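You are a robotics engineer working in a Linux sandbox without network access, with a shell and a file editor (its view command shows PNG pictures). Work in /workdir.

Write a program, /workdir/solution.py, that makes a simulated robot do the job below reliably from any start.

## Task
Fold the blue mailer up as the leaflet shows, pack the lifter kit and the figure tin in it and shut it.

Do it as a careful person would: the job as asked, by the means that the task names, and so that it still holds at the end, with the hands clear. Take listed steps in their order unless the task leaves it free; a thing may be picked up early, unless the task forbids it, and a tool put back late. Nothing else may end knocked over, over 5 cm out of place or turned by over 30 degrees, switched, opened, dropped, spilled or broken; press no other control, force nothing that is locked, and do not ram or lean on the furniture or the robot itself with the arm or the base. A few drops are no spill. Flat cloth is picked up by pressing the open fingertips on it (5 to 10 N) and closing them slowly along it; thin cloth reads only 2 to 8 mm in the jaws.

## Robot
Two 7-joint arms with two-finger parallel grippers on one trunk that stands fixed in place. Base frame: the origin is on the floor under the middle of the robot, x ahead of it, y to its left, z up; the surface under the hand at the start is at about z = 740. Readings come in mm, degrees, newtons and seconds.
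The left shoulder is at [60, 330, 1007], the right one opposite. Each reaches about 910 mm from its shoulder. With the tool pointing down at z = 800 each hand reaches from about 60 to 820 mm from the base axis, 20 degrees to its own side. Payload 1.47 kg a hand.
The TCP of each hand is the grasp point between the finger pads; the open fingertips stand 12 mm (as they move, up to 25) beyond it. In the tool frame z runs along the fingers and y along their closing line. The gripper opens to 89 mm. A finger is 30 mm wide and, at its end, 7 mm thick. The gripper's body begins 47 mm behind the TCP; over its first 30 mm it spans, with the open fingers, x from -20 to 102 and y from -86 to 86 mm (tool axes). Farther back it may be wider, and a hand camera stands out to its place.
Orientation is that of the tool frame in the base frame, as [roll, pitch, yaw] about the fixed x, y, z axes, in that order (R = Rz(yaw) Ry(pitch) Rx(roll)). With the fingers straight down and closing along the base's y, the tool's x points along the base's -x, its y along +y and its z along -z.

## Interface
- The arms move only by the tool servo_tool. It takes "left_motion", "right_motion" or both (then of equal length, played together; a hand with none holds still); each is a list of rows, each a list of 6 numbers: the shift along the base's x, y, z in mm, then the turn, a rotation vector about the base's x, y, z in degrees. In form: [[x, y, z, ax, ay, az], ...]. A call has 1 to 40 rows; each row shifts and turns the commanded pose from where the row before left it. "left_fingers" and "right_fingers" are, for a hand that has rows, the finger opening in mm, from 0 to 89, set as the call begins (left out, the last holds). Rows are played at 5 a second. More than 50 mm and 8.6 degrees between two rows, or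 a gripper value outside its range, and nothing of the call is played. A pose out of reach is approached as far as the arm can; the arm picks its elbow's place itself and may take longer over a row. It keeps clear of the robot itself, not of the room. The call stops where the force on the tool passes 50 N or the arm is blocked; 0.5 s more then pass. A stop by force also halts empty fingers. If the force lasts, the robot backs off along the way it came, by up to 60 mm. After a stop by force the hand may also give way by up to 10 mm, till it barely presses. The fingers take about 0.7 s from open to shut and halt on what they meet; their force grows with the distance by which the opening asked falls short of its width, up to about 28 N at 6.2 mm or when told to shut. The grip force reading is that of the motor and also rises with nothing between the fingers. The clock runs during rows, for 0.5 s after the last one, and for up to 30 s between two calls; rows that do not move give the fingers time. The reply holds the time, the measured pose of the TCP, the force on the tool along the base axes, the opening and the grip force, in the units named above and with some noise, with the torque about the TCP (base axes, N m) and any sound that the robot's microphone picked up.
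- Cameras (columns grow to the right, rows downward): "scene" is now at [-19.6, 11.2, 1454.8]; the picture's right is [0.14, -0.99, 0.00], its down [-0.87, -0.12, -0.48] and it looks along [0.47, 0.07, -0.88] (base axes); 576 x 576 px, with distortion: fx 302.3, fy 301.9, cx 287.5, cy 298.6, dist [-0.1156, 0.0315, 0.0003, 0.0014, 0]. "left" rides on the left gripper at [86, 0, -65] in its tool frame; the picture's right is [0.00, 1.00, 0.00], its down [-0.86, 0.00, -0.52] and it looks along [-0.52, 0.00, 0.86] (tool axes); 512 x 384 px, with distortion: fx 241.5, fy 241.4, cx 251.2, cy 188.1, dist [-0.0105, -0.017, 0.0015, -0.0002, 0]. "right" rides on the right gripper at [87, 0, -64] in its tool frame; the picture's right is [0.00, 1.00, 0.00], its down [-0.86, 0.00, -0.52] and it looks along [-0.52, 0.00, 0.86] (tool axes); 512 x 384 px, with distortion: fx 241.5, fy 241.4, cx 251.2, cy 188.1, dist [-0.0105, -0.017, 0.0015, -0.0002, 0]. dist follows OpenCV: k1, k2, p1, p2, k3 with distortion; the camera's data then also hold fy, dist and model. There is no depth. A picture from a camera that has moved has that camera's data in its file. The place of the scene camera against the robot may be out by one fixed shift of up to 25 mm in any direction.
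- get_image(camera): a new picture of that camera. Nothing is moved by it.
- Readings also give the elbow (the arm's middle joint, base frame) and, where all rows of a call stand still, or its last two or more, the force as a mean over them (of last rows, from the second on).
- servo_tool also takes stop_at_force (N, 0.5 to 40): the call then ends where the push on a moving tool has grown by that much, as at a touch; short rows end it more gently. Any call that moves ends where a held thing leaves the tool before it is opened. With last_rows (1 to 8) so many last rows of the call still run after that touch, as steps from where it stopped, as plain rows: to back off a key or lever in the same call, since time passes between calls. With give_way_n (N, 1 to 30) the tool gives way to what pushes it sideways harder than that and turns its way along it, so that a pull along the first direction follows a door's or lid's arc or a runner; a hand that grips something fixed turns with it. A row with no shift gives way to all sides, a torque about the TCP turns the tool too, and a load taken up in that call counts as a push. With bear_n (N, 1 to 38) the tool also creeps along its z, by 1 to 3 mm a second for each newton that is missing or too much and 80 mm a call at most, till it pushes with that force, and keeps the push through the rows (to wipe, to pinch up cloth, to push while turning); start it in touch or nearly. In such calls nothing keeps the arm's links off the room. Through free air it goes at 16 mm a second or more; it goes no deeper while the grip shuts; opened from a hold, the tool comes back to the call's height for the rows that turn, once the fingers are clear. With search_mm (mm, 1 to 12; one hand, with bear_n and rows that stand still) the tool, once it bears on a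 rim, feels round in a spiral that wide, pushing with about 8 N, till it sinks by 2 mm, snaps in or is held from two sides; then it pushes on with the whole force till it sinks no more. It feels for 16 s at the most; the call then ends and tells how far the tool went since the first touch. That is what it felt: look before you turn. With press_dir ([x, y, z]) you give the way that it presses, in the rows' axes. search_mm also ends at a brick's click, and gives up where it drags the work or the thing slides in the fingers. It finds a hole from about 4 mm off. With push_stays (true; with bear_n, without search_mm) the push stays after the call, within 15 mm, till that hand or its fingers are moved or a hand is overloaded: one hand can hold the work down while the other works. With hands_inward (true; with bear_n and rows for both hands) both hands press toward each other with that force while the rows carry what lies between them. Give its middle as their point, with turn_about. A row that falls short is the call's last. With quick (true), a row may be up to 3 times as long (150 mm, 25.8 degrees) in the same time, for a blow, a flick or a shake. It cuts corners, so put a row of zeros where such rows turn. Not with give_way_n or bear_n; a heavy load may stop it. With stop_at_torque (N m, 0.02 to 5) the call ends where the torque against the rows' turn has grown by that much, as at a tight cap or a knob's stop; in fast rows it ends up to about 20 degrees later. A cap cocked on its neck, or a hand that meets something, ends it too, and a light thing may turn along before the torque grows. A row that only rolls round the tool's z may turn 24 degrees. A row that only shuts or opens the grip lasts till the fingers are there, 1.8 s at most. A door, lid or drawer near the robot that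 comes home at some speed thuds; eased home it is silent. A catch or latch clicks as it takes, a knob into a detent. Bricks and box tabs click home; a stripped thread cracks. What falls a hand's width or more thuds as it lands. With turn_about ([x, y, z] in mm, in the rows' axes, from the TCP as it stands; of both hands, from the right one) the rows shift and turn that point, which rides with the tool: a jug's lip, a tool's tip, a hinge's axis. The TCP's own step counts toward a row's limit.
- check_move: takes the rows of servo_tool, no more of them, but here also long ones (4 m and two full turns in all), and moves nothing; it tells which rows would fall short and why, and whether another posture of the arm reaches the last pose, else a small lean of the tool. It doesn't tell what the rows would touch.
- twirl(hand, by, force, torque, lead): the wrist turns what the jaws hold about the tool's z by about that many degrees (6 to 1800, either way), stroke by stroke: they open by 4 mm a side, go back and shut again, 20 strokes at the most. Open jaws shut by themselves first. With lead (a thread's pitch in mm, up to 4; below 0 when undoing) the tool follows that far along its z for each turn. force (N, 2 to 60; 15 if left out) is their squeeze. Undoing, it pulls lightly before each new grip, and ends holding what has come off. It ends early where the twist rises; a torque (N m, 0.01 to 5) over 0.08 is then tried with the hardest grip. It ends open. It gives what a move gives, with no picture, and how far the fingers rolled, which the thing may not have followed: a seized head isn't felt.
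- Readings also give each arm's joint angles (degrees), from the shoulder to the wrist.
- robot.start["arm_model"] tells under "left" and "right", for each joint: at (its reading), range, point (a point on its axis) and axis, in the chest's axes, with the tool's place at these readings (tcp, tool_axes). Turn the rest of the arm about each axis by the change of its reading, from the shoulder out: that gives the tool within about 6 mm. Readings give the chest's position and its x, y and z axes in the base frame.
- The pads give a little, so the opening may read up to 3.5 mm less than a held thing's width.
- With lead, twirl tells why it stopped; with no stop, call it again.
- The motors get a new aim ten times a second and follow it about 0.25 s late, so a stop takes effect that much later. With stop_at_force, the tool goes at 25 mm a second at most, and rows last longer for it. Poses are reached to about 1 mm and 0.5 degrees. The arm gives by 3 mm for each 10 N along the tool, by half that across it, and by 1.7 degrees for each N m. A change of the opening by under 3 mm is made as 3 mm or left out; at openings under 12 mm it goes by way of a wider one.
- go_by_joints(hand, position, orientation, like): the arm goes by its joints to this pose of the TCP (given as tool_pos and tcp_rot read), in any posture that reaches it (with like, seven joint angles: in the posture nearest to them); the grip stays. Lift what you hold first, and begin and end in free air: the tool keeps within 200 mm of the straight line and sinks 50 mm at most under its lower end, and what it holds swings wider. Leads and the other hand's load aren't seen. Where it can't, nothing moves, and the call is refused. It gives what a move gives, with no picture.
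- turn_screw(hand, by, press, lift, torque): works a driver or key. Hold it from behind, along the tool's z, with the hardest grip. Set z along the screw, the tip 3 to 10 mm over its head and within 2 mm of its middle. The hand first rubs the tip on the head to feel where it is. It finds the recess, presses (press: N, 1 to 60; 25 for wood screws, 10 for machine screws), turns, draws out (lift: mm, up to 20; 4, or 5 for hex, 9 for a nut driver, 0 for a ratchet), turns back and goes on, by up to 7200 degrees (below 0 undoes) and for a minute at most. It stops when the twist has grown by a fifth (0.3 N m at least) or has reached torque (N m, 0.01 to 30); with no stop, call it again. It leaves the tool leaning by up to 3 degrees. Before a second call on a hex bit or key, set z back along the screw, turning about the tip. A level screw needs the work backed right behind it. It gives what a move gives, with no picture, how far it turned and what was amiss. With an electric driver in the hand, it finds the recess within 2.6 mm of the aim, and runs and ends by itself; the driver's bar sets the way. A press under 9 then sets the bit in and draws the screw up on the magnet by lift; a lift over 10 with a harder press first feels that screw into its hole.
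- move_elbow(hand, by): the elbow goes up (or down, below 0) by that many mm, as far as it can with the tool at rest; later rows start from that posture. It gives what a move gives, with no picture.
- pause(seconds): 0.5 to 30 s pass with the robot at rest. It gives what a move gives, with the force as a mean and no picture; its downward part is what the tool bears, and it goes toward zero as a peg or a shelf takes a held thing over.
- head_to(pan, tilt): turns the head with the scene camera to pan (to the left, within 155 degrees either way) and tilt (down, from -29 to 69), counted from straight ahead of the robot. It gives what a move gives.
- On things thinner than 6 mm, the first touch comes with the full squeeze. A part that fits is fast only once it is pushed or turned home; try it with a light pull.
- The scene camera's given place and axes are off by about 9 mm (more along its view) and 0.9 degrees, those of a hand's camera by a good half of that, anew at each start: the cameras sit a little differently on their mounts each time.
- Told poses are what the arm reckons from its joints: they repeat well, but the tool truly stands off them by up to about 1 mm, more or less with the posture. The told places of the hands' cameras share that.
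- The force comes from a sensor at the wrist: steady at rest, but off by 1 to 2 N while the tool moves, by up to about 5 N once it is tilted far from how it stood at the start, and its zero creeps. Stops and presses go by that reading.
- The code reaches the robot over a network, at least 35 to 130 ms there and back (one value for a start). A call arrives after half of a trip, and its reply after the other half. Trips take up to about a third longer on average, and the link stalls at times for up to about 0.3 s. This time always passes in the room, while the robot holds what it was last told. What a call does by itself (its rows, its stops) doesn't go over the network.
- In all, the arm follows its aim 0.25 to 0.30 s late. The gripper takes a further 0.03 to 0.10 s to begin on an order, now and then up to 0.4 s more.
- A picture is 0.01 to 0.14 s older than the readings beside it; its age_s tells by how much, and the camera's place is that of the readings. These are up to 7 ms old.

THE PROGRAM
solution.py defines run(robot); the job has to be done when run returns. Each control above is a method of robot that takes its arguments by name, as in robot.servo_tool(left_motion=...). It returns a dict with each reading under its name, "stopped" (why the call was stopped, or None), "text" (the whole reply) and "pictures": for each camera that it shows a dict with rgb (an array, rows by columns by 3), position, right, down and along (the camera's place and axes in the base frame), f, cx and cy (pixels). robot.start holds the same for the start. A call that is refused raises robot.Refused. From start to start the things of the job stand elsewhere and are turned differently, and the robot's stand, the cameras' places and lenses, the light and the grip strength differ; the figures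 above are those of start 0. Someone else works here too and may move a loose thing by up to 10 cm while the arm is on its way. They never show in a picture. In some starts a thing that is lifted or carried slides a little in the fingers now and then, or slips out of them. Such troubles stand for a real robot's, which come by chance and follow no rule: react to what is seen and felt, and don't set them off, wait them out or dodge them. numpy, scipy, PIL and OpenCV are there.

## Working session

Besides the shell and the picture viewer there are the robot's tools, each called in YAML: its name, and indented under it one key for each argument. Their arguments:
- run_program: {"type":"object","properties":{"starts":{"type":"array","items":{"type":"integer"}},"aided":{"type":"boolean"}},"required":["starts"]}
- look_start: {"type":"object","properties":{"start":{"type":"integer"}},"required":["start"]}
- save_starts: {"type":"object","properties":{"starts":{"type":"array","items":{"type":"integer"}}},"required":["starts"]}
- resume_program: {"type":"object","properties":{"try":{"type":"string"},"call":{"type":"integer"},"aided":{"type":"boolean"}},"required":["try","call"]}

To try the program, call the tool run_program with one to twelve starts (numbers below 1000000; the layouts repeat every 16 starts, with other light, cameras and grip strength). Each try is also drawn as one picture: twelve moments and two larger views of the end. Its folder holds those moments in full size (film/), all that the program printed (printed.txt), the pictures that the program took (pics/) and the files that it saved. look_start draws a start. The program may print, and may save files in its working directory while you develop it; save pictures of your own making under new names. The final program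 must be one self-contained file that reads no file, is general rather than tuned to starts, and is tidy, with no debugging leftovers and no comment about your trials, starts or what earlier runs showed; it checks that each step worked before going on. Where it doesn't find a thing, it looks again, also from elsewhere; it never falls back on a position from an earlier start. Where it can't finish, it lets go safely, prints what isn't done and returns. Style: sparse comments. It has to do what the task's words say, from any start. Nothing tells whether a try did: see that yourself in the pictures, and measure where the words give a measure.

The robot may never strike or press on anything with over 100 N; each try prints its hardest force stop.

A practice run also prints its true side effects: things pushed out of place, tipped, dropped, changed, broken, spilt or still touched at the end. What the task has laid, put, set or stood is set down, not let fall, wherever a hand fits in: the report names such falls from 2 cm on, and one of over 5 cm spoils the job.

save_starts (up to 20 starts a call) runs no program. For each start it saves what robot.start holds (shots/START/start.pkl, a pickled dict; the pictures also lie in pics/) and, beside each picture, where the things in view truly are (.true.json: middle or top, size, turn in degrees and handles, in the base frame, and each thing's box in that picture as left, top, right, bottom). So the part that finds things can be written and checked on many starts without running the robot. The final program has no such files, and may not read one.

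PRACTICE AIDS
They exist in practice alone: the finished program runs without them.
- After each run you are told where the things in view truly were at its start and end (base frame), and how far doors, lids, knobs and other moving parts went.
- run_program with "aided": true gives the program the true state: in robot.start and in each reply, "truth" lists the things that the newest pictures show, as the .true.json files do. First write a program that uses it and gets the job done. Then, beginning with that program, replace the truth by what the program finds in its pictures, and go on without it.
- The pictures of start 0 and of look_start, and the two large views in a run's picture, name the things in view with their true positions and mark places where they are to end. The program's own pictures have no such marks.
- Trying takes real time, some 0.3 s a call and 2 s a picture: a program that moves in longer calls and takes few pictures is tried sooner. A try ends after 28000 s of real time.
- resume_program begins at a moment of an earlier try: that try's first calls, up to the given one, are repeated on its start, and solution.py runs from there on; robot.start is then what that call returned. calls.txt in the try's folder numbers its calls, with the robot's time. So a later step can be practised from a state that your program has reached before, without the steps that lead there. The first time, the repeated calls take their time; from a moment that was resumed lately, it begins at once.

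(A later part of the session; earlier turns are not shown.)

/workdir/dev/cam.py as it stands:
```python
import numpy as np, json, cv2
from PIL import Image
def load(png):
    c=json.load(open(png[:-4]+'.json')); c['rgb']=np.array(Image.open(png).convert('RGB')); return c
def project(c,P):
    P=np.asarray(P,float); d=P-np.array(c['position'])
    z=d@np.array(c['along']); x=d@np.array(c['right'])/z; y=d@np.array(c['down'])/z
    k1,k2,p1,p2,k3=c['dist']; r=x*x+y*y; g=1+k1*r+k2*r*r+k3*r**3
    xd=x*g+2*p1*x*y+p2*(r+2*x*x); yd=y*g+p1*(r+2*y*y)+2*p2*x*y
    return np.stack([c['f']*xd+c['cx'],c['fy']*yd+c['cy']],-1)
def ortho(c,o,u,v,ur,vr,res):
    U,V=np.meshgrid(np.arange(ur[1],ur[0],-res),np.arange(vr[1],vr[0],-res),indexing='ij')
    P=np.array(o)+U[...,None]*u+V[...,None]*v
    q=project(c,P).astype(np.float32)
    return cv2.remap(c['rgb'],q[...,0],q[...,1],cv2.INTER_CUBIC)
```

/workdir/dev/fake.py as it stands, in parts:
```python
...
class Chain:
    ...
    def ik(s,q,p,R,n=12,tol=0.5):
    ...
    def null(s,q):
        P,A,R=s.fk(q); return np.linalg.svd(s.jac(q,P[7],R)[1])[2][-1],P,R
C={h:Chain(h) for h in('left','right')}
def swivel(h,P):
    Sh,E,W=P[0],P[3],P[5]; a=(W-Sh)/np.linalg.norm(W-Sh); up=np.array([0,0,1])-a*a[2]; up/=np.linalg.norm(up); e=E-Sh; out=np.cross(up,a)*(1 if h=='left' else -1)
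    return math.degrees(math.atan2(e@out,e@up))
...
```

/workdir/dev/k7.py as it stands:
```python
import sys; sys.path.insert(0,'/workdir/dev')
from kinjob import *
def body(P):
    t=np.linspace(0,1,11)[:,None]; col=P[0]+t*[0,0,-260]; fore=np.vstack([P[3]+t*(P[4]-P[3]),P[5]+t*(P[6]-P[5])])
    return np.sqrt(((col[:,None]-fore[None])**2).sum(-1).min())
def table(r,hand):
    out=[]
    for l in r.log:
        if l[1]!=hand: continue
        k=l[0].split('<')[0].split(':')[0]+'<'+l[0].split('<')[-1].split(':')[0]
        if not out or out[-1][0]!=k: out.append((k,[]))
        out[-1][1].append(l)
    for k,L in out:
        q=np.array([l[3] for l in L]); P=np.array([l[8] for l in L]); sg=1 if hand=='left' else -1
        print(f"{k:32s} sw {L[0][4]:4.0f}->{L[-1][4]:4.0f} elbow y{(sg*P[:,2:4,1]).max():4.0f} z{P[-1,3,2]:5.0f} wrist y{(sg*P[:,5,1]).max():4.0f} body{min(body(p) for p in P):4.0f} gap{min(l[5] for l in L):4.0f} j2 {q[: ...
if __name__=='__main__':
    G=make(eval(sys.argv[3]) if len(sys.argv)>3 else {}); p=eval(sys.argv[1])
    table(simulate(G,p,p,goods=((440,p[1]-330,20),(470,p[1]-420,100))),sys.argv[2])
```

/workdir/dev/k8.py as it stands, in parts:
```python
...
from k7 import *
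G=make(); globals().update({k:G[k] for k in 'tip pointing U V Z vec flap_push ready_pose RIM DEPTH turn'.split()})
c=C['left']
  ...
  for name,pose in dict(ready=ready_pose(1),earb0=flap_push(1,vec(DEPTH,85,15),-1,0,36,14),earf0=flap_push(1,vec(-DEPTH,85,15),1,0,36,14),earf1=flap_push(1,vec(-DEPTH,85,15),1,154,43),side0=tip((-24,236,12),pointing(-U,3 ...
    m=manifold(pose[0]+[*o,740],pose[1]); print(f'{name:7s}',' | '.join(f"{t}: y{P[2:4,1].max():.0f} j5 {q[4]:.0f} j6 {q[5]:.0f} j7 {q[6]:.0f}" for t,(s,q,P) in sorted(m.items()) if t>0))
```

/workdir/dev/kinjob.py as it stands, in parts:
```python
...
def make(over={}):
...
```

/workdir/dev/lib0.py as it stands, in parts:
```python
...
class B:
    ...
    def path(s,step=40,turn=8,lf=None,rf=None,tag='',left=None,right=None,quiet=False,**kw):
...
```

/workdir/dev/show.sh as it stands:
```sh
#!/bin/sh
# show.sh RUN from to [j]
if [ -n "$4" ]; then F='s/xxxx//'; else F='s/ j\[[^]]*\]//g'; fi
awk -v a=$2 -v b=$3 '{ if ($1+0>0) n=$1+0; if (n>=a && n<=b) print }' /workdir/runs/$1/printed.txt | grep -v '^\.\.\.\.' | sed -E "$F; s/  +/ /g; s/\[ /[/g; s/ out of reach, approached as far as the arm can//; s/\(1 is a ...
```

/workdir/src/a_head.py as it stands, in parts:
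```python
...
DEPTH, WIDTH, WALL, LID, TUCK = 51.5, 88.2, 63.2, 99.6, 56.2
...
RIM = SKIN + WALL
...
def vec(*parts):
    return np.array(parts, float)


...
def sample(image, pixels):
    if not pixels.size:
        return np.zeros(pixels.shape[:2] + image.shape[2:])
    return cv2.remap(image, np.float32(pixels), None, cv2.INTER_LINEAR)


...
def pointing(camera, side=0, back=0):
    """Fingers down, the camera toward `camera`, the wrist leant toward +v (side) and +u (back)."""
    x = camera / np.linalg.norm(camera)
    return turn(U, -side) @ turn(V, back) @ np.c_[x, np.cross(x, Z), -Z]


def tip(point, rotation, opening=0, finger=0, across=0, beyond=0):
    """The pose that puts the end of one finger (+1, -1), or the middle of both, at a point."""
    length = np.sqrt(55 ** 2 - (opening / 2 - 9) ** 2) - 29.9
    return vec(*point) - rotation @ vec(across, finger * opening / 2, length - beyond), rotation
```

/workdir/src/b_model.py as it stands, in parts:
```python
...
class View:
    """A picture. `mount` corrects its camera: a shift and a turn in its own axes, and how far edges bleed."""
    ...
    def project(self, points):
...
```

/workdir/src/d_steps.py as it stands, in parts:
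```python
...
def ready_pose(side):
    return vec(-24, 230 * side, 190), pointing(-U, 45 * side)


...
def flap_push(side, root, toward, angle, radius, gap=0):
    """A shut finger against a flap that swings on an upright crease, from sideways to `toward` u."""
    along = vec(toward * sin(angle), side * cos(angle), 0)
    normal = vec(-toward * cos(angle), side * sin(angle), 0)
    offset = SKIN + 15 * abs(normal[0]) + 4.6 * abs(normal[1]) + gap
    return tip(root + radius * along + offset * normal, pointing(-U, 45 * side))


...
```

```bash
cd /workdir; dev/show.sh 055_start213 28 75; echo; dev/show.sh 055_start210 36 66
```

```text
28 rest:723<survey:782 move_elbow left [-112 73 101 121 -15 82 -83] [5.0, 606.0, 1102.8] 
31 LOOK take_stock:764<survey:782 [506.4 205.6 -19.3] err [-1.6 -1.4 -0.3] q [728 20] 0s
32 raise_front_wall:837<fold_front_wall:858 l[85.8 30.1 100.1] e[0.8 0.1 0.1] F[0.9 -0.7 -0.4] w0.0 r[-81.5 -30.8 119.4] e[-1.5 -0.8 -0.6] F[-0.1 0.1 0.2] w89.0 
35 LOOK confirm:706<fold_front_wall:858 [507.8 206.7 -19.4] err [-0.2 -0.3 -0.4] q [391 18] 0s
36 pin:727<fold_front_wall:858 l[98.3 -5.4 29. ] e[0. -0.5 -0. ] F[1.1 -0.6 -0.6] w0.0 
37 pin:728<fold_front_wall:858 l[98.4 -5.2 27. ] e[0. 0.2 14. ] F[0.8 -0.2 0. ] w0.0 touch
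38 pin:729<fold_front_wall:858 l[98.8 -5.1 25.2] e[0.4 0. -1.8] F[-3.1 0.3 8.3] w0.0 
41 LOOK confirm:706<fold_front_wall:858 [508. 206.7 -19.5] err [-1. -0.3 -0.5] q [338 18] back*=0/-0 1s
42 lift_front_edge:810<fold_front_wall:858 r[-79.3 -30. 20.2] e[-0.2 -0. -0.2] F[-0. 0.1 0.1] w84.8 
43 lift_front_edge:812<fold_front_wall:858 r[-79.3 -30.5 15.7] e[0.1 -0.5 2.5] F[-0.2 0.2 0.3] w84.8 touch
44 lift_front_edge:813<fold_front_wall:858 r[-78.8 -29.8 15.6] e[0.5 0.7 0.9] F[0.4 -0.2 1.7] w85.1 
45 lift_front_edge:815<fold_front_wall:858 r[-72.4 -30.8 15.4] e[-0.1 -0.2 0.7] F[-1.4 -0.6 2.5] w85.8 
46 lift_front_edge:819<fold_front_wall:858 r[-71. -30.7 15.3] e[-0.3 -0.2 0.6] F[-1.4 -0.2 2.5] w85.8 
47 lift_front_edge:819<fold_front_wall:858 r[-70.3 -30.6 15.1] e[-1.1 -0. 0.4] F[-2.5 -0.4 2.1] w85.8 
48 lift_front_edge:819<fold_front_wall:858 r[-70.1 -30.6 15. ] e[-2.4 -0. 0.3] F[-3.1 -0.5 2.3] w85.8 
49 lift_front_edge:826<fold_front_wall:858 r[-65.6 -30.4 48. ] e[-2.8 -0.4 -1.3] F[-4. -0.7 -0.5] w85.8 
50 lift_front_edge:829<fold_front_wall:858 r[69.1 -27. 163. ] e[-0.1 -0.5 -0. ] F[0.5 -0.1 -0.1] w84.8 
51 lift_front_edge:830<fold_front_wall:858 r[49.9 -30.8 168.2] e[-0.5 -1.2 -0.1] F[0.2 -0.2 -0.2] w49.9 
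52 lift_front_edge:831<fold_front_wall:858 r[22.8 -36.8 161.8] e[-0.5 -0.1 0.4] F[0.3 -0.1 -0.2] w0.0 
53 raise_front_wall:844<fold_front_wall:858 r[-89.2 -31.1 170.3] e[0.8 -1.1 0.3] F[0.2 -0. -0.1] w85.1 
56 LOOK confirm:706<fold_front_wall:858 [513.9 208.2 -20.5] err [-1.1 1.2 -0.5] q [253 55] floor*=20/nan front=16/24 back=-1/16 outL=-6/0 tilt=16 5s
57 lift_front_edge:810<fold_front_wall:858 r[-70. -33.3 69.1] e[-1.5 0.7 0.4] F[0.2 -0.2 -0.2] w85.1 
58 lift_front_edge:815<fold_front_wall:858 r[-62.5 -33. 69. ] e[0.5 0.3 -0.1] F[0. -0.1 0. ] w85.1 
59 lift_front_edge:819<fold_front_wall:858 r[-61.2 -33.1 68.5] e[0.3 0.2 -0.6] F[0.1 -0.2 0. ] w85.1 
60 lift_front_edge:819<fold_front_wall:858 r[-59.6 -33.1 68.8] e[0.4 0.2 -0.3] F[-0.1 -0.1 0. ] w85.1 
61 lift_front_edge:819<fold_front_wall:858 r[-58. -33.1 68.9] e[0.5 0.2 -0.2] F[-0.1 -0. 0. ] w85.1 
62 lift_front_edge:819<fold_front_wall:858 r[-57.5 -32.8 68.8] e[-0.6 0.5 -0.3] F[-0.3 -0.1 0. ] w85.1 
63 lift_front_edge:819<fold_front_wall:858 r[-55.6 -32.8 68.9] e[-0.2 0.5 -0.2] F[0.1 -0.1 0.1] w85.1 
64 lift_front_edge:826<fold_front_wall:858 r[-37.9 -33.4 100.5] e[-0.1 0.6 0.2] F[-0.4 -0.3 -0.2] w85.1 
65 raise_front_wall:844<fold_front_wall:858 r[-88.7 -29.8 169.2] e[1.3 0.2 -0.8] F[0. 0. 0.] w85.1 
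68 LOOK confirm:706<fold_front_wall:858 [513.3 207.4 -20.5] err [-2.7 0.4 -0.5] q [272 36] floor*=22/nan back=-1/19 outL=-6/0 tilt=20 5s
69 lift_front_edge:810<fold_front_wall:858 r[-68.6 -37.4 73.8] e[-1.7 0.6 1. ] F[-0.1 -0.1 0.1] w85.1 
70 lift_front_edge:815<fold_front_wall:858 r[-61. -38. 73.4] e[0.6 -0.6 -0.4] F[0.1 -0.1 0.1] w85.1 
71 lift_front_edge:819<fold_front_wall:858 r[-60.8 -37.5 73.6] e[-0.7 -0.1 -0.2] F[-0.1 0.1 0. ] w85.1 
72 lift_front_edge:819<fold_front_wall:858 r[-58.4 -37.4 73.5] e[0.3 -0. -0.3] F[-0.1 -0.1 0.2] w85.1 
73 lift_front_edge:819<fold_front_wall:858 r[-56.3 -37.4 73.7] e[0.8 -0. -0.1] F[-0.1 0.1 0.1] w85.1 
74 lift_front_edge:819<fold_front_wall:858 r[-55.7 -37.7 73.7] e[-0.1 -0.3 -0.1] F[-0.1 -0.1 0.1] w85.1 
75 lift_front_edge:819<fold_front_wall:858 r[-53.9 -36.9 73.8] e[0.3 0.5 0. ] F[-0.1 -0.1 0.1] w85.1 

36 pin:727<fold_front_wall:858 l[98.5 -5.2 29.4] e[0.2 -0.3 0.4] F[0.2 0.9 -0.6] w0.0 
37 pin:728<fold_front_wall:858 l[98.5 -5.3 26.9] e[0. -0.1 13.5] F[0.1 1. 0.4] w0.0 touch
38 pin:729<fold_front_wall:858 l[98.4 -5.2 24.8] e[-0.1 0.1 -2.1] F[-3.3 2.7 12.3] w0.0 
41 LOOK confirm:706<fold_front_wall:858 [336.2 181.7 -15.9] err [1.2 0.7 0.1] q [262 34] back*=-1/-0 6s
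42 lift_front_edge:810<fold_front_wall:858 r[-78.8 -30.3 20.4] e[0.4 -0.3 -0. ] F[0.2 -0.3 0.2] w84.7 
43 lift_front_edge:812<fold_front_wall:858 r[-78.6 -30. 14.2] e[0.1 0.3 0.8] F[-0.3 0.1 0.6] w84.7 
44 lift_front_edge:813<fold_front_wall:858 r[-78.8 -29.9 14. ] e[-0. 0.4 1.6] F[-0. 0.1 1.8] w85.0 
45 lift_front_edge:815<fold_front_wall:858 r[-73.3 -30. 13.2] e[-1.6 0.3 0.8] F[-3.2 -0.7 2. ] w85.8 
46 lift_front_edge:819<fold_front_wall:858 r[-73.1 -30.1 13.2] e[-2.9 0.3 0.8] F[-4. -0.3 1.1] w85.8 
47 lift_front_edge:826<fold_front_wall:858 r[-68.5 -30.6 46. ] e[-3.3 -0.6 -1. ] F[-5.3 -0.8 -0.2] w86.1 
48 lift_front_edge:829<fold_front_wall:858 r[69.7 -26.2 163.9] e[0.5 0.3 0.9] F[-1.5 0.5 0.3] w85.0 
49 lift_front_edge:830<fold_front_wall:858 r[51.4 -28.9 168.3] e[0.9 0.7 -0. ] F[-0.9 0.8 0. ] w50.4 
50 lift_front_edge:831<fold_front_wall:858 r[22.7 -32.5 164.5] e[-0.6 4.2 3.1] F[-1.4 8.4 0. ] w3.1 
52 raise_front_wall:849<fold_front_wall:858 r[-21.5 -33.4 137.8] e[-0.2 3.3 4.1] F[-1.2 3.9 4.4] w3.1 
53 rest:716<fold_front_wall:858 l[-46.6 194.6 252.8] e[-0.4 -0.1 -7.2] F[-0. 0.8 -1.5] w0.0 
54 rest:717<fold_front_wall:858 l[-46.6 194.4 260.3] e[-0.3 -0.3 0.3] F[-0.5 0.7 -2.2] w88.9 
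55 rest:723<fold_front_wall:858 move_elbow left [-130 74 108 137 -11 82 -85] [-80.1, 574.0, 1105.2] 
56 raise_front_wall:852<fold_front_wall:858 r[-50.5 -36.3 63.3] e[1. 0.3 2.4] F[0.7 0.9 2.4] w3.1 
59 LOOK fold_front_wall:863 [337.2 173.1 -15.3] err [1.2 -0.9 0.7] q [416 18] back*=34/34 0s
PLACE True [337.2 173.1 -15.3] -> [390. 200. 0.]
60 slide_to:793<fold_front_wall:864 r[-3.8 -1.1 63.3] e[-1.9 0.8 2.4] F[-1.9 -0.8 5.4] w2.8 
63 LOOK confirm:706<fold_front_wall:864 [386.2 200.4 0. ] err [1.2 -0.6 0. ] q [406 50] back*=30/31 6s
64 fold_front_wall:866 r[-1.2 -35.6 37. ] e[0.4 1.1 7.1] F[-0.9 -3. 14.8] w3.5 
66 fold_front_wall:869 r[-53.5 -36.5 62.9] e[1.1 0.1 2.1] F[0.5 1.5 3.7] w2.8 
```

```bash
cd /workdir; time python3 dev/k8.py; cat dev/k2.py
```

```text
(390, 150)
ready   15: y389 j5 26 j6 75 j7 -221 | 30: y451 j5 13 j6 71 j7 -209 | 45: y504 j5 1 j6 69 j7 -197 | 60: y550 j5 -13 j6 70 j7 -184 | 75: y582 j5 -24 j6 74 j7 -174
earb0   15: y434 j5 41 j6 46 j7 -228 | 30: y503 j5 21 j6 38 j7 -214 | 45: y558 j5 -4 j6 36 j7 -196 | 60: y601 j5 -29 j6 41 j7 -177 | 75: y623 j5 -48 j6 50 j7 -164
earf0   15: y423 j5 41 j6 42 j7 -238 | 30: y488 j5 18 j6 35 j7 -222 | 45: y543 j5 -13 j6 34 j7 -199 | 60: y578 j5 -38 j6 41 j7 -181 | 75: y590 j5 -54 j6 52 j7 -170
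earf1   15: y411 j5 56 j6 37 j7 -236 | 30: y487 j5 34 j6 26 j7 -220 | 45: y554 j5 -5 j6 22 j7 -193 | 60: y601 j5 -41 j6 28 j7 -167 | 75: y623 j5 -59 j6 40 j7 -154
side0   15: y435 j5 17 j6 40 j7 -223 | 30: y496 j5 -7 j6 39 j7 -205 | 45: y548 j5 -30 j6 44 j7 -188 | 60: y583 j5 -46 j6 52 j7 -175 | 75: y603 j5 -58 j6 64 j7 -167
side1   15: y454 j5 31 j6 50 j7 -237 | 30: y517 j5 10 j6 44 j7 -220 | 45: y564 j5 -13 j6 44 j7 -203 | 60: y595 j5 -32 j6 50 j7 -188 | 75: y608 j5 -47 j6 60 j7 -177
side2   15: y406 j5 -33 j6 28 j7 -139 | 30: y475 j5 -54 j6 38 j7 -124 | 45: y533 j5 -66 j6 50 j7 -116 | 60: y582 j5 -75 j6 64 j7 -111 | 75: y610 j5 -82 j6 78 j7 -109
wing    15: y417 j5 36 j6 57 j7 -216 | 30: y482 j5 20 j6 51 j7 -203 | 45: y543 j5 -0 j6 48 j7 -188 | 60: y589 j5 -20 j6 51 j7 -173 | 75: y615 j5 -35 j6 57 j7 -161
corner  15: y436 j5 50 j6 58 j7 -239 | 30: y498 j5 37 j6 49 j7 -229 | 45: y558 j5 16 j6 42 j7 -213 | 60: y601 j5 -9 j6 41 j7 -194 | 75: y620 j5 -30 j6 45 j7 -178
(390, 220)
ready   15: y413 j5 21 j6 81 j7 -225 | 30: y462 j5 10 j6 77 j7 -215 | 45: y513 j5 -3 j6 76 j7 -202 | 60: y552 j5 -14 j6 78 j7 -191 | 75: y582 j5 -24 j6 82 j7 -180
earb0   15: y457 j5 34 j6 53 j7 -229 | 30: y518 j5 15 j6 47 j7 -216 | 45: y572 j5 -8 j6 45 j7 -199 | 60: y607 j5 -27 j6 50 j7 -184 | 75: y625 j5 -44 j6 58 j7 -173
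earf0   15: y438 j5 28 j6 49 j7 -239 | 30: y493 j5 8 j6 45 j7 -223 | 45: y538 j5 -15 j6 46 j7 -206 | 60: y566 j5 -34 j6 52 j7 -190 | 75: y577 j5 -49 j6 62 j7 -179
earf1   15: y433 j5 42 j6 43 j7 -235 | 30: y498 j5 22 j6 35 j7 -220 | 45: y560 j5 -9 j6 34 j7 -197 | 60: y599 j5 -34 j6 39 j7 -179 | 75: y618 j5 -52 j6 50 j7 -166
side0   15: y454 j5 12 j6 46 j7 -227 | 30: y510 j5 -10 j6 46 j7 -210 | 45: y554 j5 -29 j6 51 j7 -195 | 60: y582 j5 -43 j6 59 j7 -185 | 75: y599 j5 -55 j6 70 j7 -176
side1   15: y479 j5 22 j6 56 j7 -237 | 30: y530 j5 4 j6 53 j7 -222 | 45: y569 j5 -14 j6 54 j7 -208 | 60: y594 j5 -30 j6 60 j7 -195 | 75: y605 j5 -43 j6 68 j7 -185
side2   15: y407 j5 -33 j6 28 j7 -152 | 30: y482 j5 -55 j6 38 j7 -136 | 45: y541 j5 -67 j6 51 j7 -129 | 60: y585 j5 -75 j6 63 j7 -124 | 75: y615 j5 -81 j6 76 j7 -122
wing    15: y435 j5 30 j6 64 j7 -218 | 30: y496 j5 15 j6 58 j7 -206 | 45: y549 j5 -2 j6 57 j7 -193 | 60: y588 j5 -17 j6 59 j7 -181 | 75: y617 j5 -33 j6 65 j7 -169
corner  15: y455 j5 40 j6 65 j7 -239 | 30: y512 j5 27 j6 57 j7 -227 | 45: y563 j5 9 j6 53 j7 -213 | 60: y598 j5 -11 j6 53 j7 -198 | 75: y615 j5 -28 j6 57 j7 -184
(390, 80)
ready   15: y381 j5 31 j6 69 j7 -215 | 30: y448 j5 18 j6 63 j7 -203 | 45: y506 j5 3 j6 61 j7 -190 | 60: y553 j5 -11 j6 61 j7 -178 | 75: y593 j5 -26 j6 66 j7 -164
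earb0   15: y407 j5 51 j6 41 j7 -228 | 30: y478 j5 30 j6 31 j7 -214 | 45: y544 j5 -2 j6 27 j7 -191 | 60: y591 j5 -32 j6 32 j7 -168 | 75: y616 j5 -52 j6 41 j7 -155
earf0   15: y413 j5 58 j6 35 j7 -239 | 30: y484 j5 37 j6 24 j7 -224 | 45: y546 j5 -5 j6 20 j7 -196 | 60: y593 j5 -46 j6 28 j7 -168 | 75: y612 j5 -64 j6 40 j7 -156
earf1   15: y399 j5 71 j6 31 j7 -237 | 30: y467 j5 54 j6 19 j7 -227 | 45: y535 j5 5 j6 10 j7 -190 | 60: y591 j5 -53 j6 18 j7 -149 | 75: y618 j5 -71 j6 31 j7 -137
side0   15: y422 j5 24 j6 33 j7 -218 | 30: y491 j5 -5 j6 31 j7 -197 | 45: y551 j5 -33 j6 36 j7 -177 | 60: y591 j5 -51 j6 46 j7 -163 | 75: y612 j5 -63 j6 58 j7 -155
side1   15: y434 j5 42 j6 43 j7 -237 | 30: y501 j5 21 j6 35 j7 -221 | 45: y561 j5 -10 j6 33 j7 -199 | 60: y599 j5 -35 j6 40 j7 -180 | 75: y616 j5 -53 j6 51 j7 -167
side2   
wing    15: y405 j5 41 j6 50 j7 -212 | 30: y474 j5 23 j6 42 j7 -199 | 45: y536 j5 0 j6 39 j7 -182 | 60: y584 j5 -23 j6 42 j7 -164 | 75: y612 j5 -40 j6 49 j7 -152
corner  15: y415 j5 63 j6 52 j7 -240 | 30: y485 j5 50 j6 40 j7 -231 | 45: y547 j5 28 j6 31 j7 -216 | 60: y597 j5 -5 j6 27 j7 -192 | 75: y623 j5 -36 j6 33 j7 -169
import sys; sys.path.insert(0,'/workdir/dev')
from kinjob import *
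from multiprocessing import Pool
G=make(eval(sys.argv[2]) if len(sys.argv)>2 else {})
def stA(j): j.survey(); j.fold_front_wall(); j.fold_back_wall()
def code(p):
    goods=((440,min(p[1]-330,-100),20),(470,min(p[1]-420,-180),100))
    if sys.argv[1]=='A':
        r=simulate(G,(390,130,0),p,stages=stA); L=r.log; L=L[[i for i,l in enumerate(L) if 'slide_to' in l[0]][0]:]
    else:
        r=simulate(G,(390,130,0),(380,160,-2),goods=goods,goal2=p); L=r.log; L=L[[i for i,l in enumerate(L) if 'slide_to' in l[0]][-1]:]
    s=''
    S=[l for l in L if l[2]>3]
    if S: s+='S'+S[0][1][0]+S[0][0].split(':')[0][-4:]+' '
    g=min(l[5] for l in L)
    if g<165: s+=f'g{g:.0f} '
    sw=min(l[4] for l in L)
    if sw<-35: s+=f'w{sw:.0f} '
    if max(l[6] for l in L)>32: s+='J '
    js=set()
    for l in L:
        for i in range(7):
            if min(l[3][i]-LO[i],HI[i]-l[3][i])<1: js.add(l[1][0]+str(i+1))
    return (s+''.join(sorted(js)))[:20]
if __name__=='__main__':
    ys=[290,250,210,170,130,90,50]
    with Pool(2) as P:
        for yaw in (-12,-6,0,6,12):
            print('yaw',yaw,'   y=',ys)
            for x in (450,420,390,360,330,300):
                print(x,'|'.join(f'{c:20s}' for c in P.map(code,[(x,y,yaw) for y in ys])))
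real	0m1.375s
user	0m1.361s
sys	0m0.105s
```

```bash
cd /workdir; time python3 dev/k7.py "(390,150,0)" left "{'ELBOW':1240}"; python3 dev/k7.py "(390,150,0)" right "{'ELBOW':1240}"
```

```text
park<survey                      sw   26->  44 elbow y 481 z 1250 wrist y 464 body 290 gap 435 j2  -25 j7 -145 
survey<work                      sw   53->  37 elbow y 535 z 1251 wrist y 443 body 230 gap 595 j2   51 j7 -112 
park<survey                      sw   40->  56 elbow y 524 z 1221 wrist y 474 body 256 gap 660 j2   50 j7 -100 
rest<take_stock                  sw   58->  66 elbow y 559 z 1157 wrist y 552 body 269 gap 596 j2   63 j7  -99 
raise_front_wall<fold_front_wall sw   39-> -12 elbow y 473 z 1266 wrist y 504 body 261 gap 227 j2   39 j7 -106 
pin<raise_front_wall             sw  -14-> -16 elbow y 259 z 1225 wrist y 289 body 295 gap 177 j2  -25 j7  -43 
rest<raise_front_wall            sw  -15->  19 elbow y 397 z 1291 wrist y 527 body 274 gap 222 j2   22 j7 -125 
fold_back_wall<insist            sw   42->  27 elbow y 536 z 1275 wrist y 530 body 207 gap 298 j2   55 j7 -155 
rest<fold_back_wall              sw   28->  41 elbow y 485 z 1245 wrist y 537 body 271 gap 413 j2   40 j7 -159 
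pinch<fold_ears                  sw   40->  34 elbow y 497 z 1253 wrist y 509 body 167 gap 504 j2   41 j7 -127 
fold_ears<insist                 sw   33->  31 elbow y 491 z 1260 wrist y 334 body 176 gap 503 j2   33 j7 -126 
slide_to<fold_ears               sw   31->  31 elbow y 485 z 1260 wrist y 353 body 182 gap 660 j2   32 j7 -125 
let_go<fold_ears                 sw   31->  31 elbow y 485 z 1260 wrist y 334 body 182 gap 503 j2   32 j7 -124 
rest<let_go                      sw   29->  41 elbow y 479 z 1246 wrist y 537 body 183 gap 518 j2   46 j7 -120 
fold_flap<fold_ears              sw   42->  84 elbow y 626 z 1064 wrist y 567 body 197 gap 326 j2   82 j7 -175 
rest<fold_ears                   sw   82->  59 elbow y 596 z 1186 wrist y 566 body 267 gap 429 j2   79 j7 -160 
roll_side<insist                 sw   45->  43 elbow y 610 z 1232 wrist y 559 body 215 gap 219 j2   81 j7 -175 
rest<roll_side                   sw   45->  61 elbow y 565 z 1178 wrist y 548 body 234 gap 217 j2   62 j7 -147 
pinch<hold_tuck                  sw   39->  15 elbow y 474 z 1296 wrist y 491 body 268 gap 439 j2   39 j7 -104 
hold_tuck<roll_side              sw   15->  15 elbow y 408 z 1296 wrist y 307 body 268 gap 439 j2   20 j7  -91 
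roll_side<insist                 sw   16->  15 elbow y 416 z 1296 wrist y 347 body 267 gap 439 j2   22 j7  -99 
let_go<hold_tuck                 sw   15->  15 elbow y 408 z 1296 wrist y 307 body 268 gap 438 j2   20 j7  -92 
rest<let_go                      sw   18->  40 elbow y 477 z 1247 wrist y 537 body 271 gap 457 j2   39 j7 -111 
fold_flap<fold_wing              sw   42->  73 elbow y 604 z 1115 wrist y 560 body 232 gap 296 j2   71 j7 -175 
rest<fold_wing                   sw   71->  48 elbow y 576 z 1224 wrist y 558 body 265 gap 439 j2   68 j7 -169 
pinch<lay_lid_back               sw   44->   7 elbow y 486 z 1302 wrist y 489 body 187 gap 224 j2   45 j7 -102 
let_go<lay_lid_back              sw    7->   7 elbow y 387 z 1302 wrist y 248 body 187 gap 413 j2   14 j7  -83 
rest<let_go                      sw   11->  47 elbow y 502 z 1226 wrist y 541 body 188 gap 411 j2   47 j7 -106 
hold_corner<shut                 sw   49->  82 elbow y 623 z 1021 wrist y 559 body 242 gap 592 j2   84 j7 -175 
rest<shut                        sw   82->  54 elbow y 620 z 1202 wrist y 564 body 245 gap 596 j2   84 j7 -172 
park<survey                      sw   22->  46 elbow y 488 z 1246 wrist y 466 body 291 gap 435 j2  -22 j7 -136 
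survey<work                      sw   51->  -8 elbow y 516 z 1289 wrist y 438 body 270 gap 330 j2   48 j7 -118 
park<survey                      sw   -2->  55 elbow y 520 z 1224 wrist y 473 body 272 gap 449 j2   49 j7 -101 
rest<take_stock                  sw   54->  44 elbow y 545 z 1226 wrist y 456 body 225 gap 596 j2   50 j7  -96 
raise_front_wall<fold_front_wall sw   35->  -7 elbow y 518 z 1273 wrist y 232 body 230 gap 227 j2   40 j7  -71 
lift_front_edge<raise_front_wall sw   -8->  -5 elbow y 273 z 1284 wrist y   9 body 294 gap 168 j2  -12 j7  -63 
raise_front_wall<fold_front_wall sw   -4->  -4 elbow y 276 z 1268 wrist y   9 body 287 gap 199 j2  -11 j7  -70 
slide_to<fold_front_wall         sw   -4->  -4 elbow y 241 z 1268 wrist y  -5 body 287 gap 372 j2  -19 j7  -70 
fold_front_wall<insist           sw   -4->  -4 elbow y 242 z 1269 wrist y   0 body 284 gap 379 j2  -18 j7  -74 
let_go<fold_front_wall           sw   -4->  -4 elbow y 242 z 1269 wrist y  -4 body 284 gap 379 j2  -18 j7  -70 
rest<let_go                      sw   -4->  41 elbow y 537 z 1234 wrist y 259 body 227 gap 387 j2   45 j7  -81 
fold_back_wall<insist            sw   42->  38 elbow y 536 z 1234 wrist y 256 body 227 gap 447 j2   45 j7 -149 
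pin<fold_back_wall               sw   38->  39 elbow y 467 z 1194 wrist y 199 body 236 gap 451 j2   45 j7 -155 
rest<fold_back_wall              sw   39->  40 elbow y 557 z 1237 wrist y 282 body 212 gap 413 j2   51 j7 -154 
park<fold_ears                   sw   40->  51 elbow y 529 z 1234 wrist y 470 body 233 gap 538 j2   47 j7 -104 
rest<fold_ears                   sw   50->  40 elbow y 534 z 1237 wrist y 452 body 227 gap 503 j2   47 j7  -99 
fold_flap<fold_ears              sw   41->  49 elbow y 558 z 1209 wrist y 283 body 167 gap 326 j2   56 j7 -162 
rest<fold_ears                   sw   48->  39 elbow y 553 z 1240 wrist y 279 body 214 gap 500 j2   50 j7 -145 
pinch<fold_ears                  sw   36->  46 elbow y 519 z 1187 wrist y 229 body 224 gap 429 j2   49 j7  -95 
fold_ears<insist                 sw   46->  46 elbow y 386 z 1187 wrist y  59 body 264 gap 429 j2   49 j7  -95 
let_go<fold_ears                 sw   46->  46 elbow y 386 z 1187 wrist y  59 body 264 gap 429 j2   49 j7  -95 
rest<let_go                      sw   42->  39 elbow y 530 z 1241 wrist y 257 body 228 gap 448 j2   43 j7  -94 
pinch<hold_tuck                  sw   31->  29 elbow y 490 z 1230 wrist y 222 body 258 gap 458 j2   35 j7  -80 
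hold_tuck<roll_side              sw   27->  19 elbow y 356 z 1274 wrist y  51 body 298 gap 439 j2   32 j7  -51 
roll_side<insist                 sw   18->  19 elbow y 370 z 1274 wrist y  73 body 295 gap 438 j2   20 j7  -60 
let_go<hold_tuck                 sw   19->  19 elbow y 354 z 1274 wrist y  50 body 298 gap 438 j2   20 j7  -51 
rest<let_go                      sw   15->  42 elbow y 541 z 1231 wrist y 266 body 226 gap 457 j2   47 j7 -116 
roll_side<insist                 sw   44->  18 elbow y 563 z 1265 wrist y 285 body 210 gap 219 j2   53 j7 -159 
rest<roll_side                   sw   16->  42 elbow y 541 z 1231 wrist y 266 body 226 gap 217 j2   47 j7 -155 
fold_flap<fold_wing              sw   44->  52 elbow y 564 z 1196 wrist y 285 body 213 gap 295 j2   53 j7 -151 
rest<fold_wing                   sw   51->  43 elbow y 563 z 1230 wrist y 283 body 215 gap 438 j2   53 j7 -140 
pinch<hold_tuck                  sw   33-> -18 elbow y 503 z 1274 wrist y 217 body 252 gap 439 j2   36 j7  -82 
hold_tuck<fold_wing              sw  -18-> -18 elbow y 233 z 1274 wrist y  18 body 298 gap 439 j2  -20 j7  -82 
lay_lid_back<insist              sw  -18-> -20 elbow y 233 z 1258 wrist y  18 body 297 gap 182 j2  -20 j7 -142 
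let_go<lay_lid_back              sw  -20-> -20 elbow y 206 z 1258 wrist y -11 body 297 gap 220 j2  -25 j7 -107 
rest<let_go                      sw  -16->  42 elbow y 541 z 1231 wrist y 266 body 226 gap 242 j2   47 j7 -115 
pick<pack                        sw   37->  -3 elbow y 525 z 1288 wrist y 260 body 225 gap 600 j2   43 j7  -72 
put_in<pack                      sw   -2->  -3 elbow y 358 z 1237 wrist y 218 body 218 gap 335 j2    8 j7  -60 
rest<put_in                      sw   -2->  16 elbow y 445 z 1287 wrist y 242 body 238 gap 333 j2   28 j7 -104 
pick<pack                        sw   34-> -11 elbow y 507 z 1281 wrist y 296 body 239 gap 621 j2   39 j7 -108 
put_in<pack                      sw  -10-> -14 elbow y 408 z 1231 wrist y 308 body 201 gap 336 j2   19 j7 -105 
rest<put_in                      sw  -13->  35 elbow y 519 z 1250 wrist y 254 body 229 gap 333 j2   41 j7  -88 
bring_lid_over<shut              sw   30->  -8 elbow y 497 z 1272 wrist y 240 body 245 gap 340 j2   35 j7 -172 
rest<bring_lid_over              sw   -8->  20 elbow y 462 z 1281 wrist y 244 body 236 gap 343 j2   30 j7 -166 
tuck_in<shut                     sw   30-> -11 elbow y 498 z 1242 wrist y 225 body 239 gap 258 j2   35 j7  -77 
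rest<shut                        sw  -11->  43 elbow y 541 z 1230 wrist y 260 body 226 gap 270 j2   46 j7  -79 
real	0m1.309s
user	0m1.482s
sys	0m0.023s
```

```bash
cd /workdir; cat > dev/k9.py <<'E'
import sys; sys.path.insert(0,'/workdir/dev')
from k7 import *
import fake
G=make(); globals().update({k:G[k] for k in 'tip pointing U V Z vec flap_push ready_pose RIM DEPTH turn'.split()})
c=C['left']
def manifold(p,R,q0):
    q,err=c.ik(q0,p,R,80); out={}
    for sg in(1,-1):
        x=q.copy(); prev=c.null(x)[0]*sg
        for _ in range(120):
            nv,P,_=c.null(x); nv=nv*np.sign(nv@prev); prev=nv; s=swivel('left',P)
            for t in (-30,-15,0,15,30):
                if abs(s-t)<abs(out.get(t,(t+4,))[0]-t): out[t]=(s,x.copy(),P)
            x,err=c.ik(x+nv*3,p,R)
            if err>1: break
    return out
for o in ((390,150),(350,110)):
  print(o)
  for name,pose in dict(ready=ready_pose(1),earf1=flap_push(1,vec(-DEPTH,85,15),1,154,43),side1=tip((-24,200,8),pointing(-U,45)),side2=tip((-24,85,10),pointing(-U)),corner=tip((0,83,RIM),pointing(-U,60))).items():
    m=manifold(pose[0]+[*o,740],pose[1],[-110,30,120,135,20,60,140]); print(f'{name:7s}',' | '.join(f"{t}: {q.round().astype(int).tolist()}".replace(' ','') for t,(s,q,P) in sorted(m.items())))
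E
python3 dev/k9.py; cat dev/vis.py | head -40
```

```text
(390, 150)
ready   15:[-158,18,125,141,25,75,140] | 30:[-142,30,112,141,14,71,151]
earf1   -30:[72,31,-76,151,83,76,110] | -15:[60,17,-64,152,77,63,112] | 0:[-4,7,0,153,68,49,116] | 15:[-70,17,65,154,56,37,124] | 30:[-83,30,76,157,35,27,139]
side1   -30:[34,34,-65,141,66,82,98] | -15:[17,21,-47,143,57,69,104] | 0:[-30,14,0,144,46,58,112] | 15:[-79,20,48,146,31,50,123] | 30:[-99,33,64,147,11,44,138]
side2   0:[-160,1,175,161,19,19,175]
corner  -30:[49,33,-71,143,76,96,105] | -15:[33,19,-53,144,69,82,109] | 0:[-18,11,-1,145,61,70,114] | 15:[-73,19,55,147,50,58,121] | 30:[-90,31,70,148,37,49,131]
(350, 110)
ready   15:[-179,25,147,151,27,75,141] | 30:[-159,35,129,152,16,70,151]
earf1   -30:[92,30,-85,159,90,74,112] | -15:[88,16,-82,160,85,61,113] | 0:[5,2,1,160,78,46,115] | 15:[-78,15,83,161,68,33,120] | 30:[-85,30,86,164,49,20,133]
side1   -30:[50,31,-75,152,69,79,97] | -15:[38,17,-63,153,61,67,102] | 0:[-26,7,0,155,50,55,110] | 15:[-95,16,65,157,35,45,121] | 30:[-109,30,74,158,14,39,137]
side2   0:[-148,1,175,166,31,12,175]
corner  -30:[67,31,-81,153,80,94,105] | -15:[58,15,-71,154,74,79,108] | 0:[-14,5,1,155,67,67,112] | 15:[-88,16,74,156,57,54,118] | 30:[-98,30,81,158,44,43,128]
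import sys,glob,pickle,json,time; sys.path.insert(0,'/workdir/dev')
from cam import load, Image
import os
for n in ('a_head','b_model','b_eyes'):
    if os.path.exists(f'/workdir/src/{n}.py'): exec(compile(open(f'/workdir/src/{n}.py').read(),n,'exec'))
np.set_printoptions(precision=1,suppress=True,linewidth=220)
def truth_name(h):
    if isinstance(h,str): return {'front':'front wall','back':'back wall','lid':'lid','tuck':'tuck flap','floor':'blue mailer'}[h]
    s=HAND[h[1]]
    if h[0]=='ear': return f"{s} {'back' if h[2]>0 else 'front'} ear"
    return s+' '+{'outer':'outer wall','top':'wall top','inner':'inner wall','wing':'lid wing'}[h[0]]
def short(h): return h if isinstance(h,str) else h[0][:3]+'LR'[h[1]<0]+('' if len(h)<3 else 'bf'[h[2]<0])
def run_data(r):
    R=pickle.load(open(f'/workdir/runs/{r}/rec.pkl','rb')); P=[p for p in sorted(glob.glob(f'/workdir/runs/{r}/pics/*.png')) if '/000_' not in p]
    for a,p in zip(R,P): a['png']=p
    return R
def true_state(card,recs,old=None):
    T={}
    for r in recs: T.update(r['truth'])
    s=np.zeros(3+len(card.names)) if old is None else old.copy()
    if 'blue mailer' in T: m=T['blue mailer']; s[:3]=*m['centre'][:2],m['yaw']+90
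    for i,h in enumerate(card.names):
        if h!='floor' and truth_name(h) in T: s[3+i]=T[truth_name(h)]['now']
    return s
def draw(view,card,state,reach=3,z=3,size=None):
    m=view.match(card,card.fold(state),reach); px=view.project(m.points)
    im=cv2.resize(np.uint8(255*(np.float32(view.picture['rgb'])/255)**0.7),None,fx=z,fy=z,interpolation=cv2.INTER_CUBIC)
    for p,mer,ag,o in zip(px,m.merit,m.against,m.offset):
        cv2.circle(im,tuple(np.int32(np.round(((p+0.5)*z-0.5)*8))),10,(255,0,255) if ag else (255,0,0) if mer==0 else (0,255,0) if abs(o)<0.8 else (255,255,0),-1,cv2.LINE_AA,3)
    if size:
        c=(view.project(vec(*state[:2],TABLE+40)+turn(Z,state[2])@vec(40,0,0))+0.5)*z
        im=cv2.getRectSubPix(im,size,tuple(np.clip(c,0,[im.shape[1],im.shape[0]])))
    return im
```

```bash
cd /workdir; cat dev/cam.py | head -30; cat dev/v6.py | head -40; ls shots/0 shots/0/pics; ls shots | wc -l
```

```text
import numpy as np, json, cv2
from PIL import Image
def load(png):
    c=json.load(open(png[:-4]+'.json')); c['rgb']=np.array(Image.open(png).convert('RGB')); return c
def project(c,P):
    P=np.asarray(P,float); d=P-np.array(c['position'])
    z=d@np.array(c['along']); x=d@np.array(c['right'])/z; y=d@np.array(c['down'])/z
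    k1,k2,p1,p2,k3=c['dist']; r=x*x+y*y; g=1+k1*r+k2*r*r+k3*r**3
    xd=x*g+2*p1*x*y+p2*(r+2*x*x); yd=y*g+p1*(r+2*y*y)+2*p2*x*y
    return np.stack([c['f']*xd+c['cx'],c['fy']*yd+c['cy']],-1)
def ortho(c,o,u,v,ur,vr,res):
    U,V=np.meshgrid(np.arange(ur[1],ur[0],-res),np.arange(vr[1],vr[0],-res),indexing='ij')
    P=np.array(o)+U[...,None]*u+V[...,None]*v
    q=project(c,P).astype(np.float32)
    return cv2.remap(c['rgb'],q[...,0],q[...,1],cv2.INTER_CUBIC)
import sys; sys.path.insert(0,'/workdir/dev')
from vis import *
ims=[]
for s in range(16):
    S=pickle.load(open(f'/workdir/shots/{s}/start.pkl','rb')); v=View('scene',S['pictures']['scene'],np.zeros(7),0.66)
    g=np.moveaxis(np.mgrid[900:-100:-5,1000:-600:-5,740:741],0,-1)[:,:,0].astype(float)
    im=np.uint8(sample(v.rgb,v.project(g)))
    for y in (600,700,800): cv2.line(im,((1000-y)//5,0),((1000-y)//5,200),(255,0,0) if y==700 else (0,255,255))
    for x in (0,400): cv2.line(im,(0,(900-x)//5),(320,(900-x)//5),(0,255,255))
    cv2.putText(im,str(s),(280,20),0,0.6,(255,255,0),2); ims.append(im)
Image.fromarray(np.vstack([np.hstack(ims[k:k+4]) for k in range(0,16,4)])).save('/tmp/a.png')
shots/0:
pics
start.pkl

shots/0/pics:
000_left.json
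000_left.png
000_left.true.json
000_right.json
000_right.png
000_right.true.json
000_scene.json
000_scene.png
000_scene.true.json
36
```

```bash
cd /workdir; python3 dev/v6.py
```

```text
(no output)
```

View /tmp/a.png

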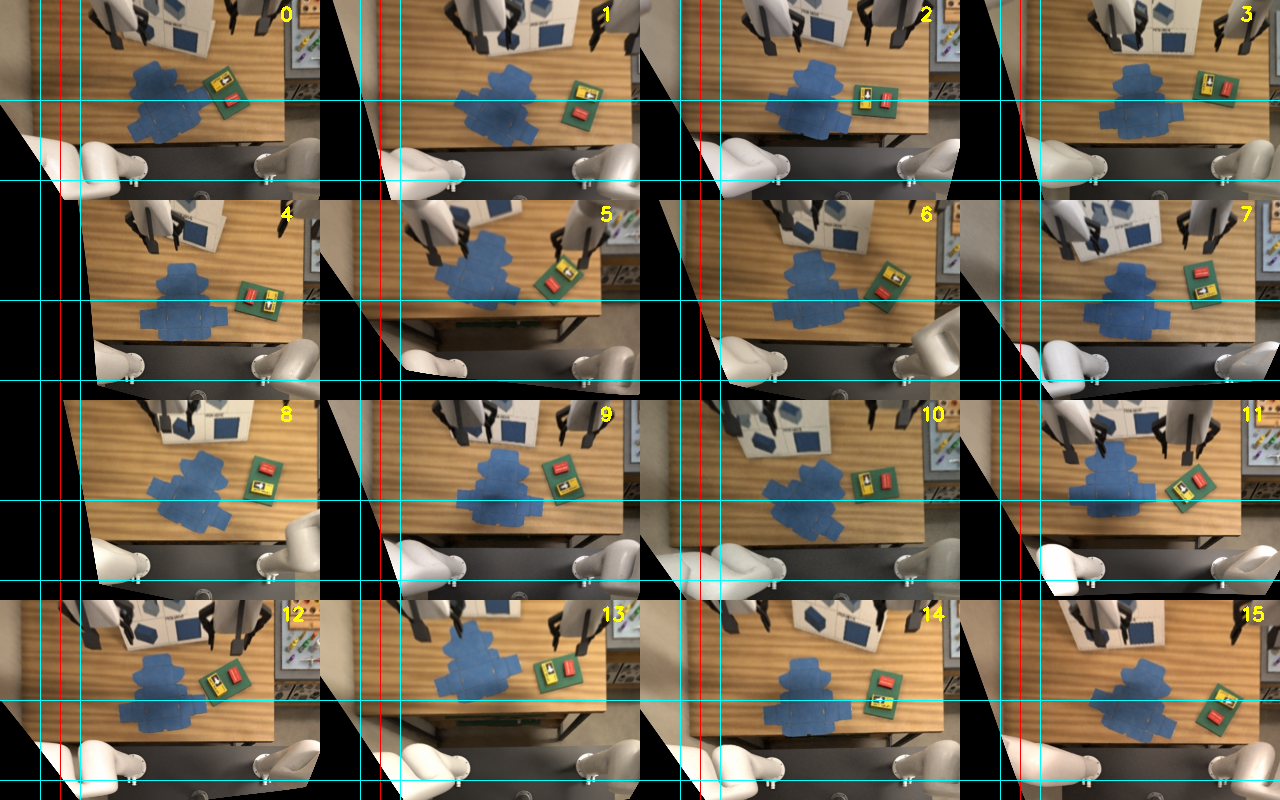

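```bash
cd /workdir; cat > /tmp/w.py <<'E'
import sys; sys.path.insert(0,'/workdir/dev')
from vis import *
ims=[]
for s in (1,3,8,15):
    S=pickle.load(open(f'/workdir/shots/{s}/start.pkl','rb')); v=View('scene',S['pictures']['scene'],np.zeros(7),0.66)
    g=np.moveaxis(np.mgrid[1000:100:-3,900:-900:-3,740:741],0,-1)[:,:,0].astype(float)
    im=np.uint8(sample(v.rgb,v.project(g)))
    for y in (600,700,-600,-700): cv2.line(im,((900-y)//3,0),((900-y)//3,300),(255,0,0) if abs(y)==700 else (0,255,255))
    cv2.putText(im,str(s),(280,20),0,0.6,(255,255,0),2); ims.append(im)
Image.fromarray(np.vstack([np.hstack(ims[k:k+2]) for k in range(0,4,2)])).save('/tmp/a.png')
E
python3 /tmp/w.py
```

```text
(no output)
```

View /tmp/a.png

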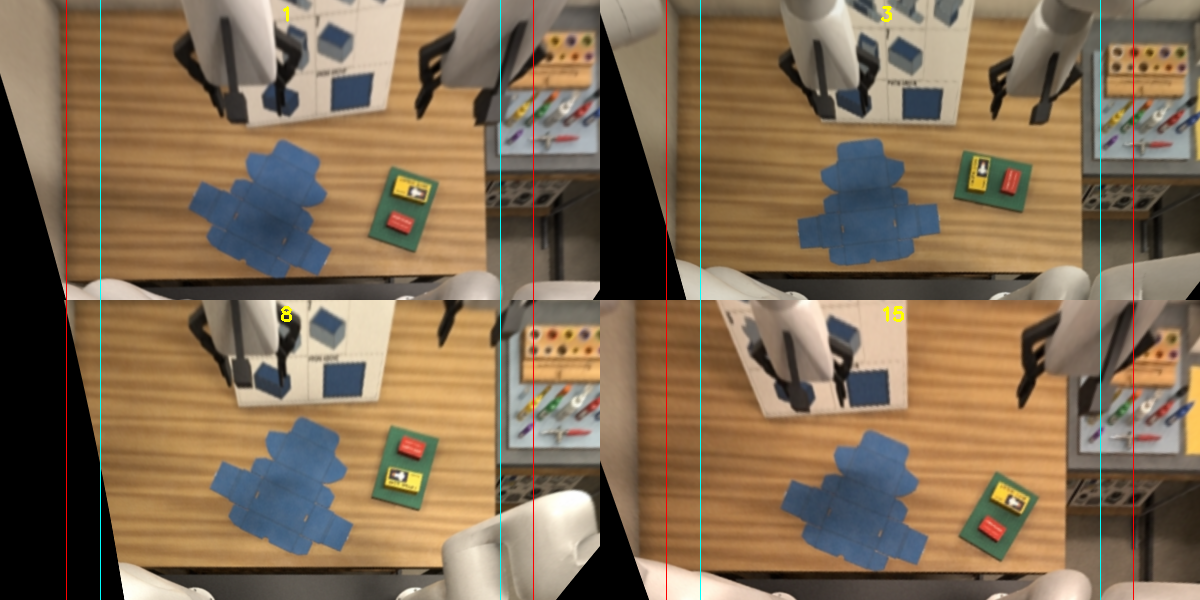

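```bash
cd /workdir; python3 - <<'E'
import pickle,numpy as np
for r in ('055_start213','055_start210'):
    L=pickle.load(open(f'runs/{r}/log.pkl','rb'))
    for l in L:
        if 37<=l['n']<=52: print(r,l['n'],l['o']['left_ft_force'],l['o']['left_tool_pos'],l['o']['time_s'])
E
grep -h "meets\|other arm" runs/05[0-3]*/printed.txt | cut -c1-330 | head -5
```

```text
055_start213 37 [0.7, -0.5, 0.0] [598.9, 169.1, 767.0] 58.6
055_start213 38 [-2.8, 1.3, 8.3] [599.3, 169.0, 765.2] 59.4
055_start213 42 [-6.0, 2.8, 19.2] [600.3, 168.9, 764.6] 61.4
055_start213 43 [-6.0, 2.9, 19.2] [600.3, 168.9, 764.6] 63.1
055_start213 44 [-5.9, 2.9, 19.1] [600.3, 168.9, 764.6] 64.0
055_start213 45 [-5.7, 2.9, 19.1] [600.3, 168.9, 764.6] 65.4
055_start213 46 [-5.7, 2.7, 19.1] [600.4, 168.9, 764.6] 66.2
055_start213 47 [-5.6, 2.8, 19.1] [600.4, 168.9, 764.6] 66.9
055_start213 48 [-5.2, 2.5, 18.8] [600.5, 168.8, 764.6] 67.7
055_start213 49 [-4.3, 2.5, 20.4] [601.5, 168.3, 764.5] 71.1
055_start213 50 [-2.4, 1.4, 21.1] [603.1, 167.9, 764.4] 78.3
055_start213 51 [-2.4, 1.5, 21.1] [603.1, 167.9, 764.4] 79.5
055_start213 52 [-2.3, 1.4, 21.1] [603.1, 167.9, 764.4] 81.4
055_start210 37 [0.4, 0.9, 0.4] [429.2, 148.3, 766.9] 57.1
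055_start210 38 [-2.4, 3.5, 12.3] [429.1, 148.4, 764.8] 57.9
055_start210 42 [-4.3, 4.9, 20.1] [429.2, 148.5, 764.5] 64.9
055_start210 43 [-4.5, 4.9, 20.2] [429.2, 148.5, 764.5] 66.5
055_start210 44 [-4.4, 4.9, 20.4] [429.2, 148.5, 764.5] 67.3
055_start210 45 [-4.2, 4.8, 20.1] [429.2, 148.5, 764.5] 68.7
055_start210 46 [-3.8, 4.5, 19.8] [429.4, 148.4, 764.5] 69.5
055_start210 47 [-2.5, 3.2, 19.2] [430.4, 148.1, 764.6] 72.9
055_start210 48 [-2.3, 3.0, 19.6] [430.7, 148.0, 764.7] 80.1
055_start210 49 [-2.1, 2.8, 19.3] [430.7, 148.0, 764.7] 81.3
055_start210 50 [-3.7, 2.7, 19.8] [429.5, 147.7, 764.6] 83.3
055_start210 52 [-3.4, 2.6, 19.6] [429.5, 147.6, 764.6] 88.5
46 fold_front_wall:374<work:610  r[-101.1  -29.3   86.8] e[-16.8   0.7  49.2] F[0.2 0.3 0.1] w60.0 j[-66 -30 139 111   2  46   2]  !!right hand out of reach, approached as far as the arm can: row 4 (row 4: the arm would meet the other arm; short by 21.0 mm and 0.0 degrees)
47 fold_front_wall:375<work:610  r[-96.5 -30.4  76.6] e[-149.7   -0.4  -90.8] F[0.7 0.2 0. ] w60.0 j[-68 -30 142 112   0  44   3]  !!right hand out of reach, approached as far as the arm can: row 1 (row 1: the arm would meet the other arm; short by 11.0 mm and 1.0 degrees)
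```

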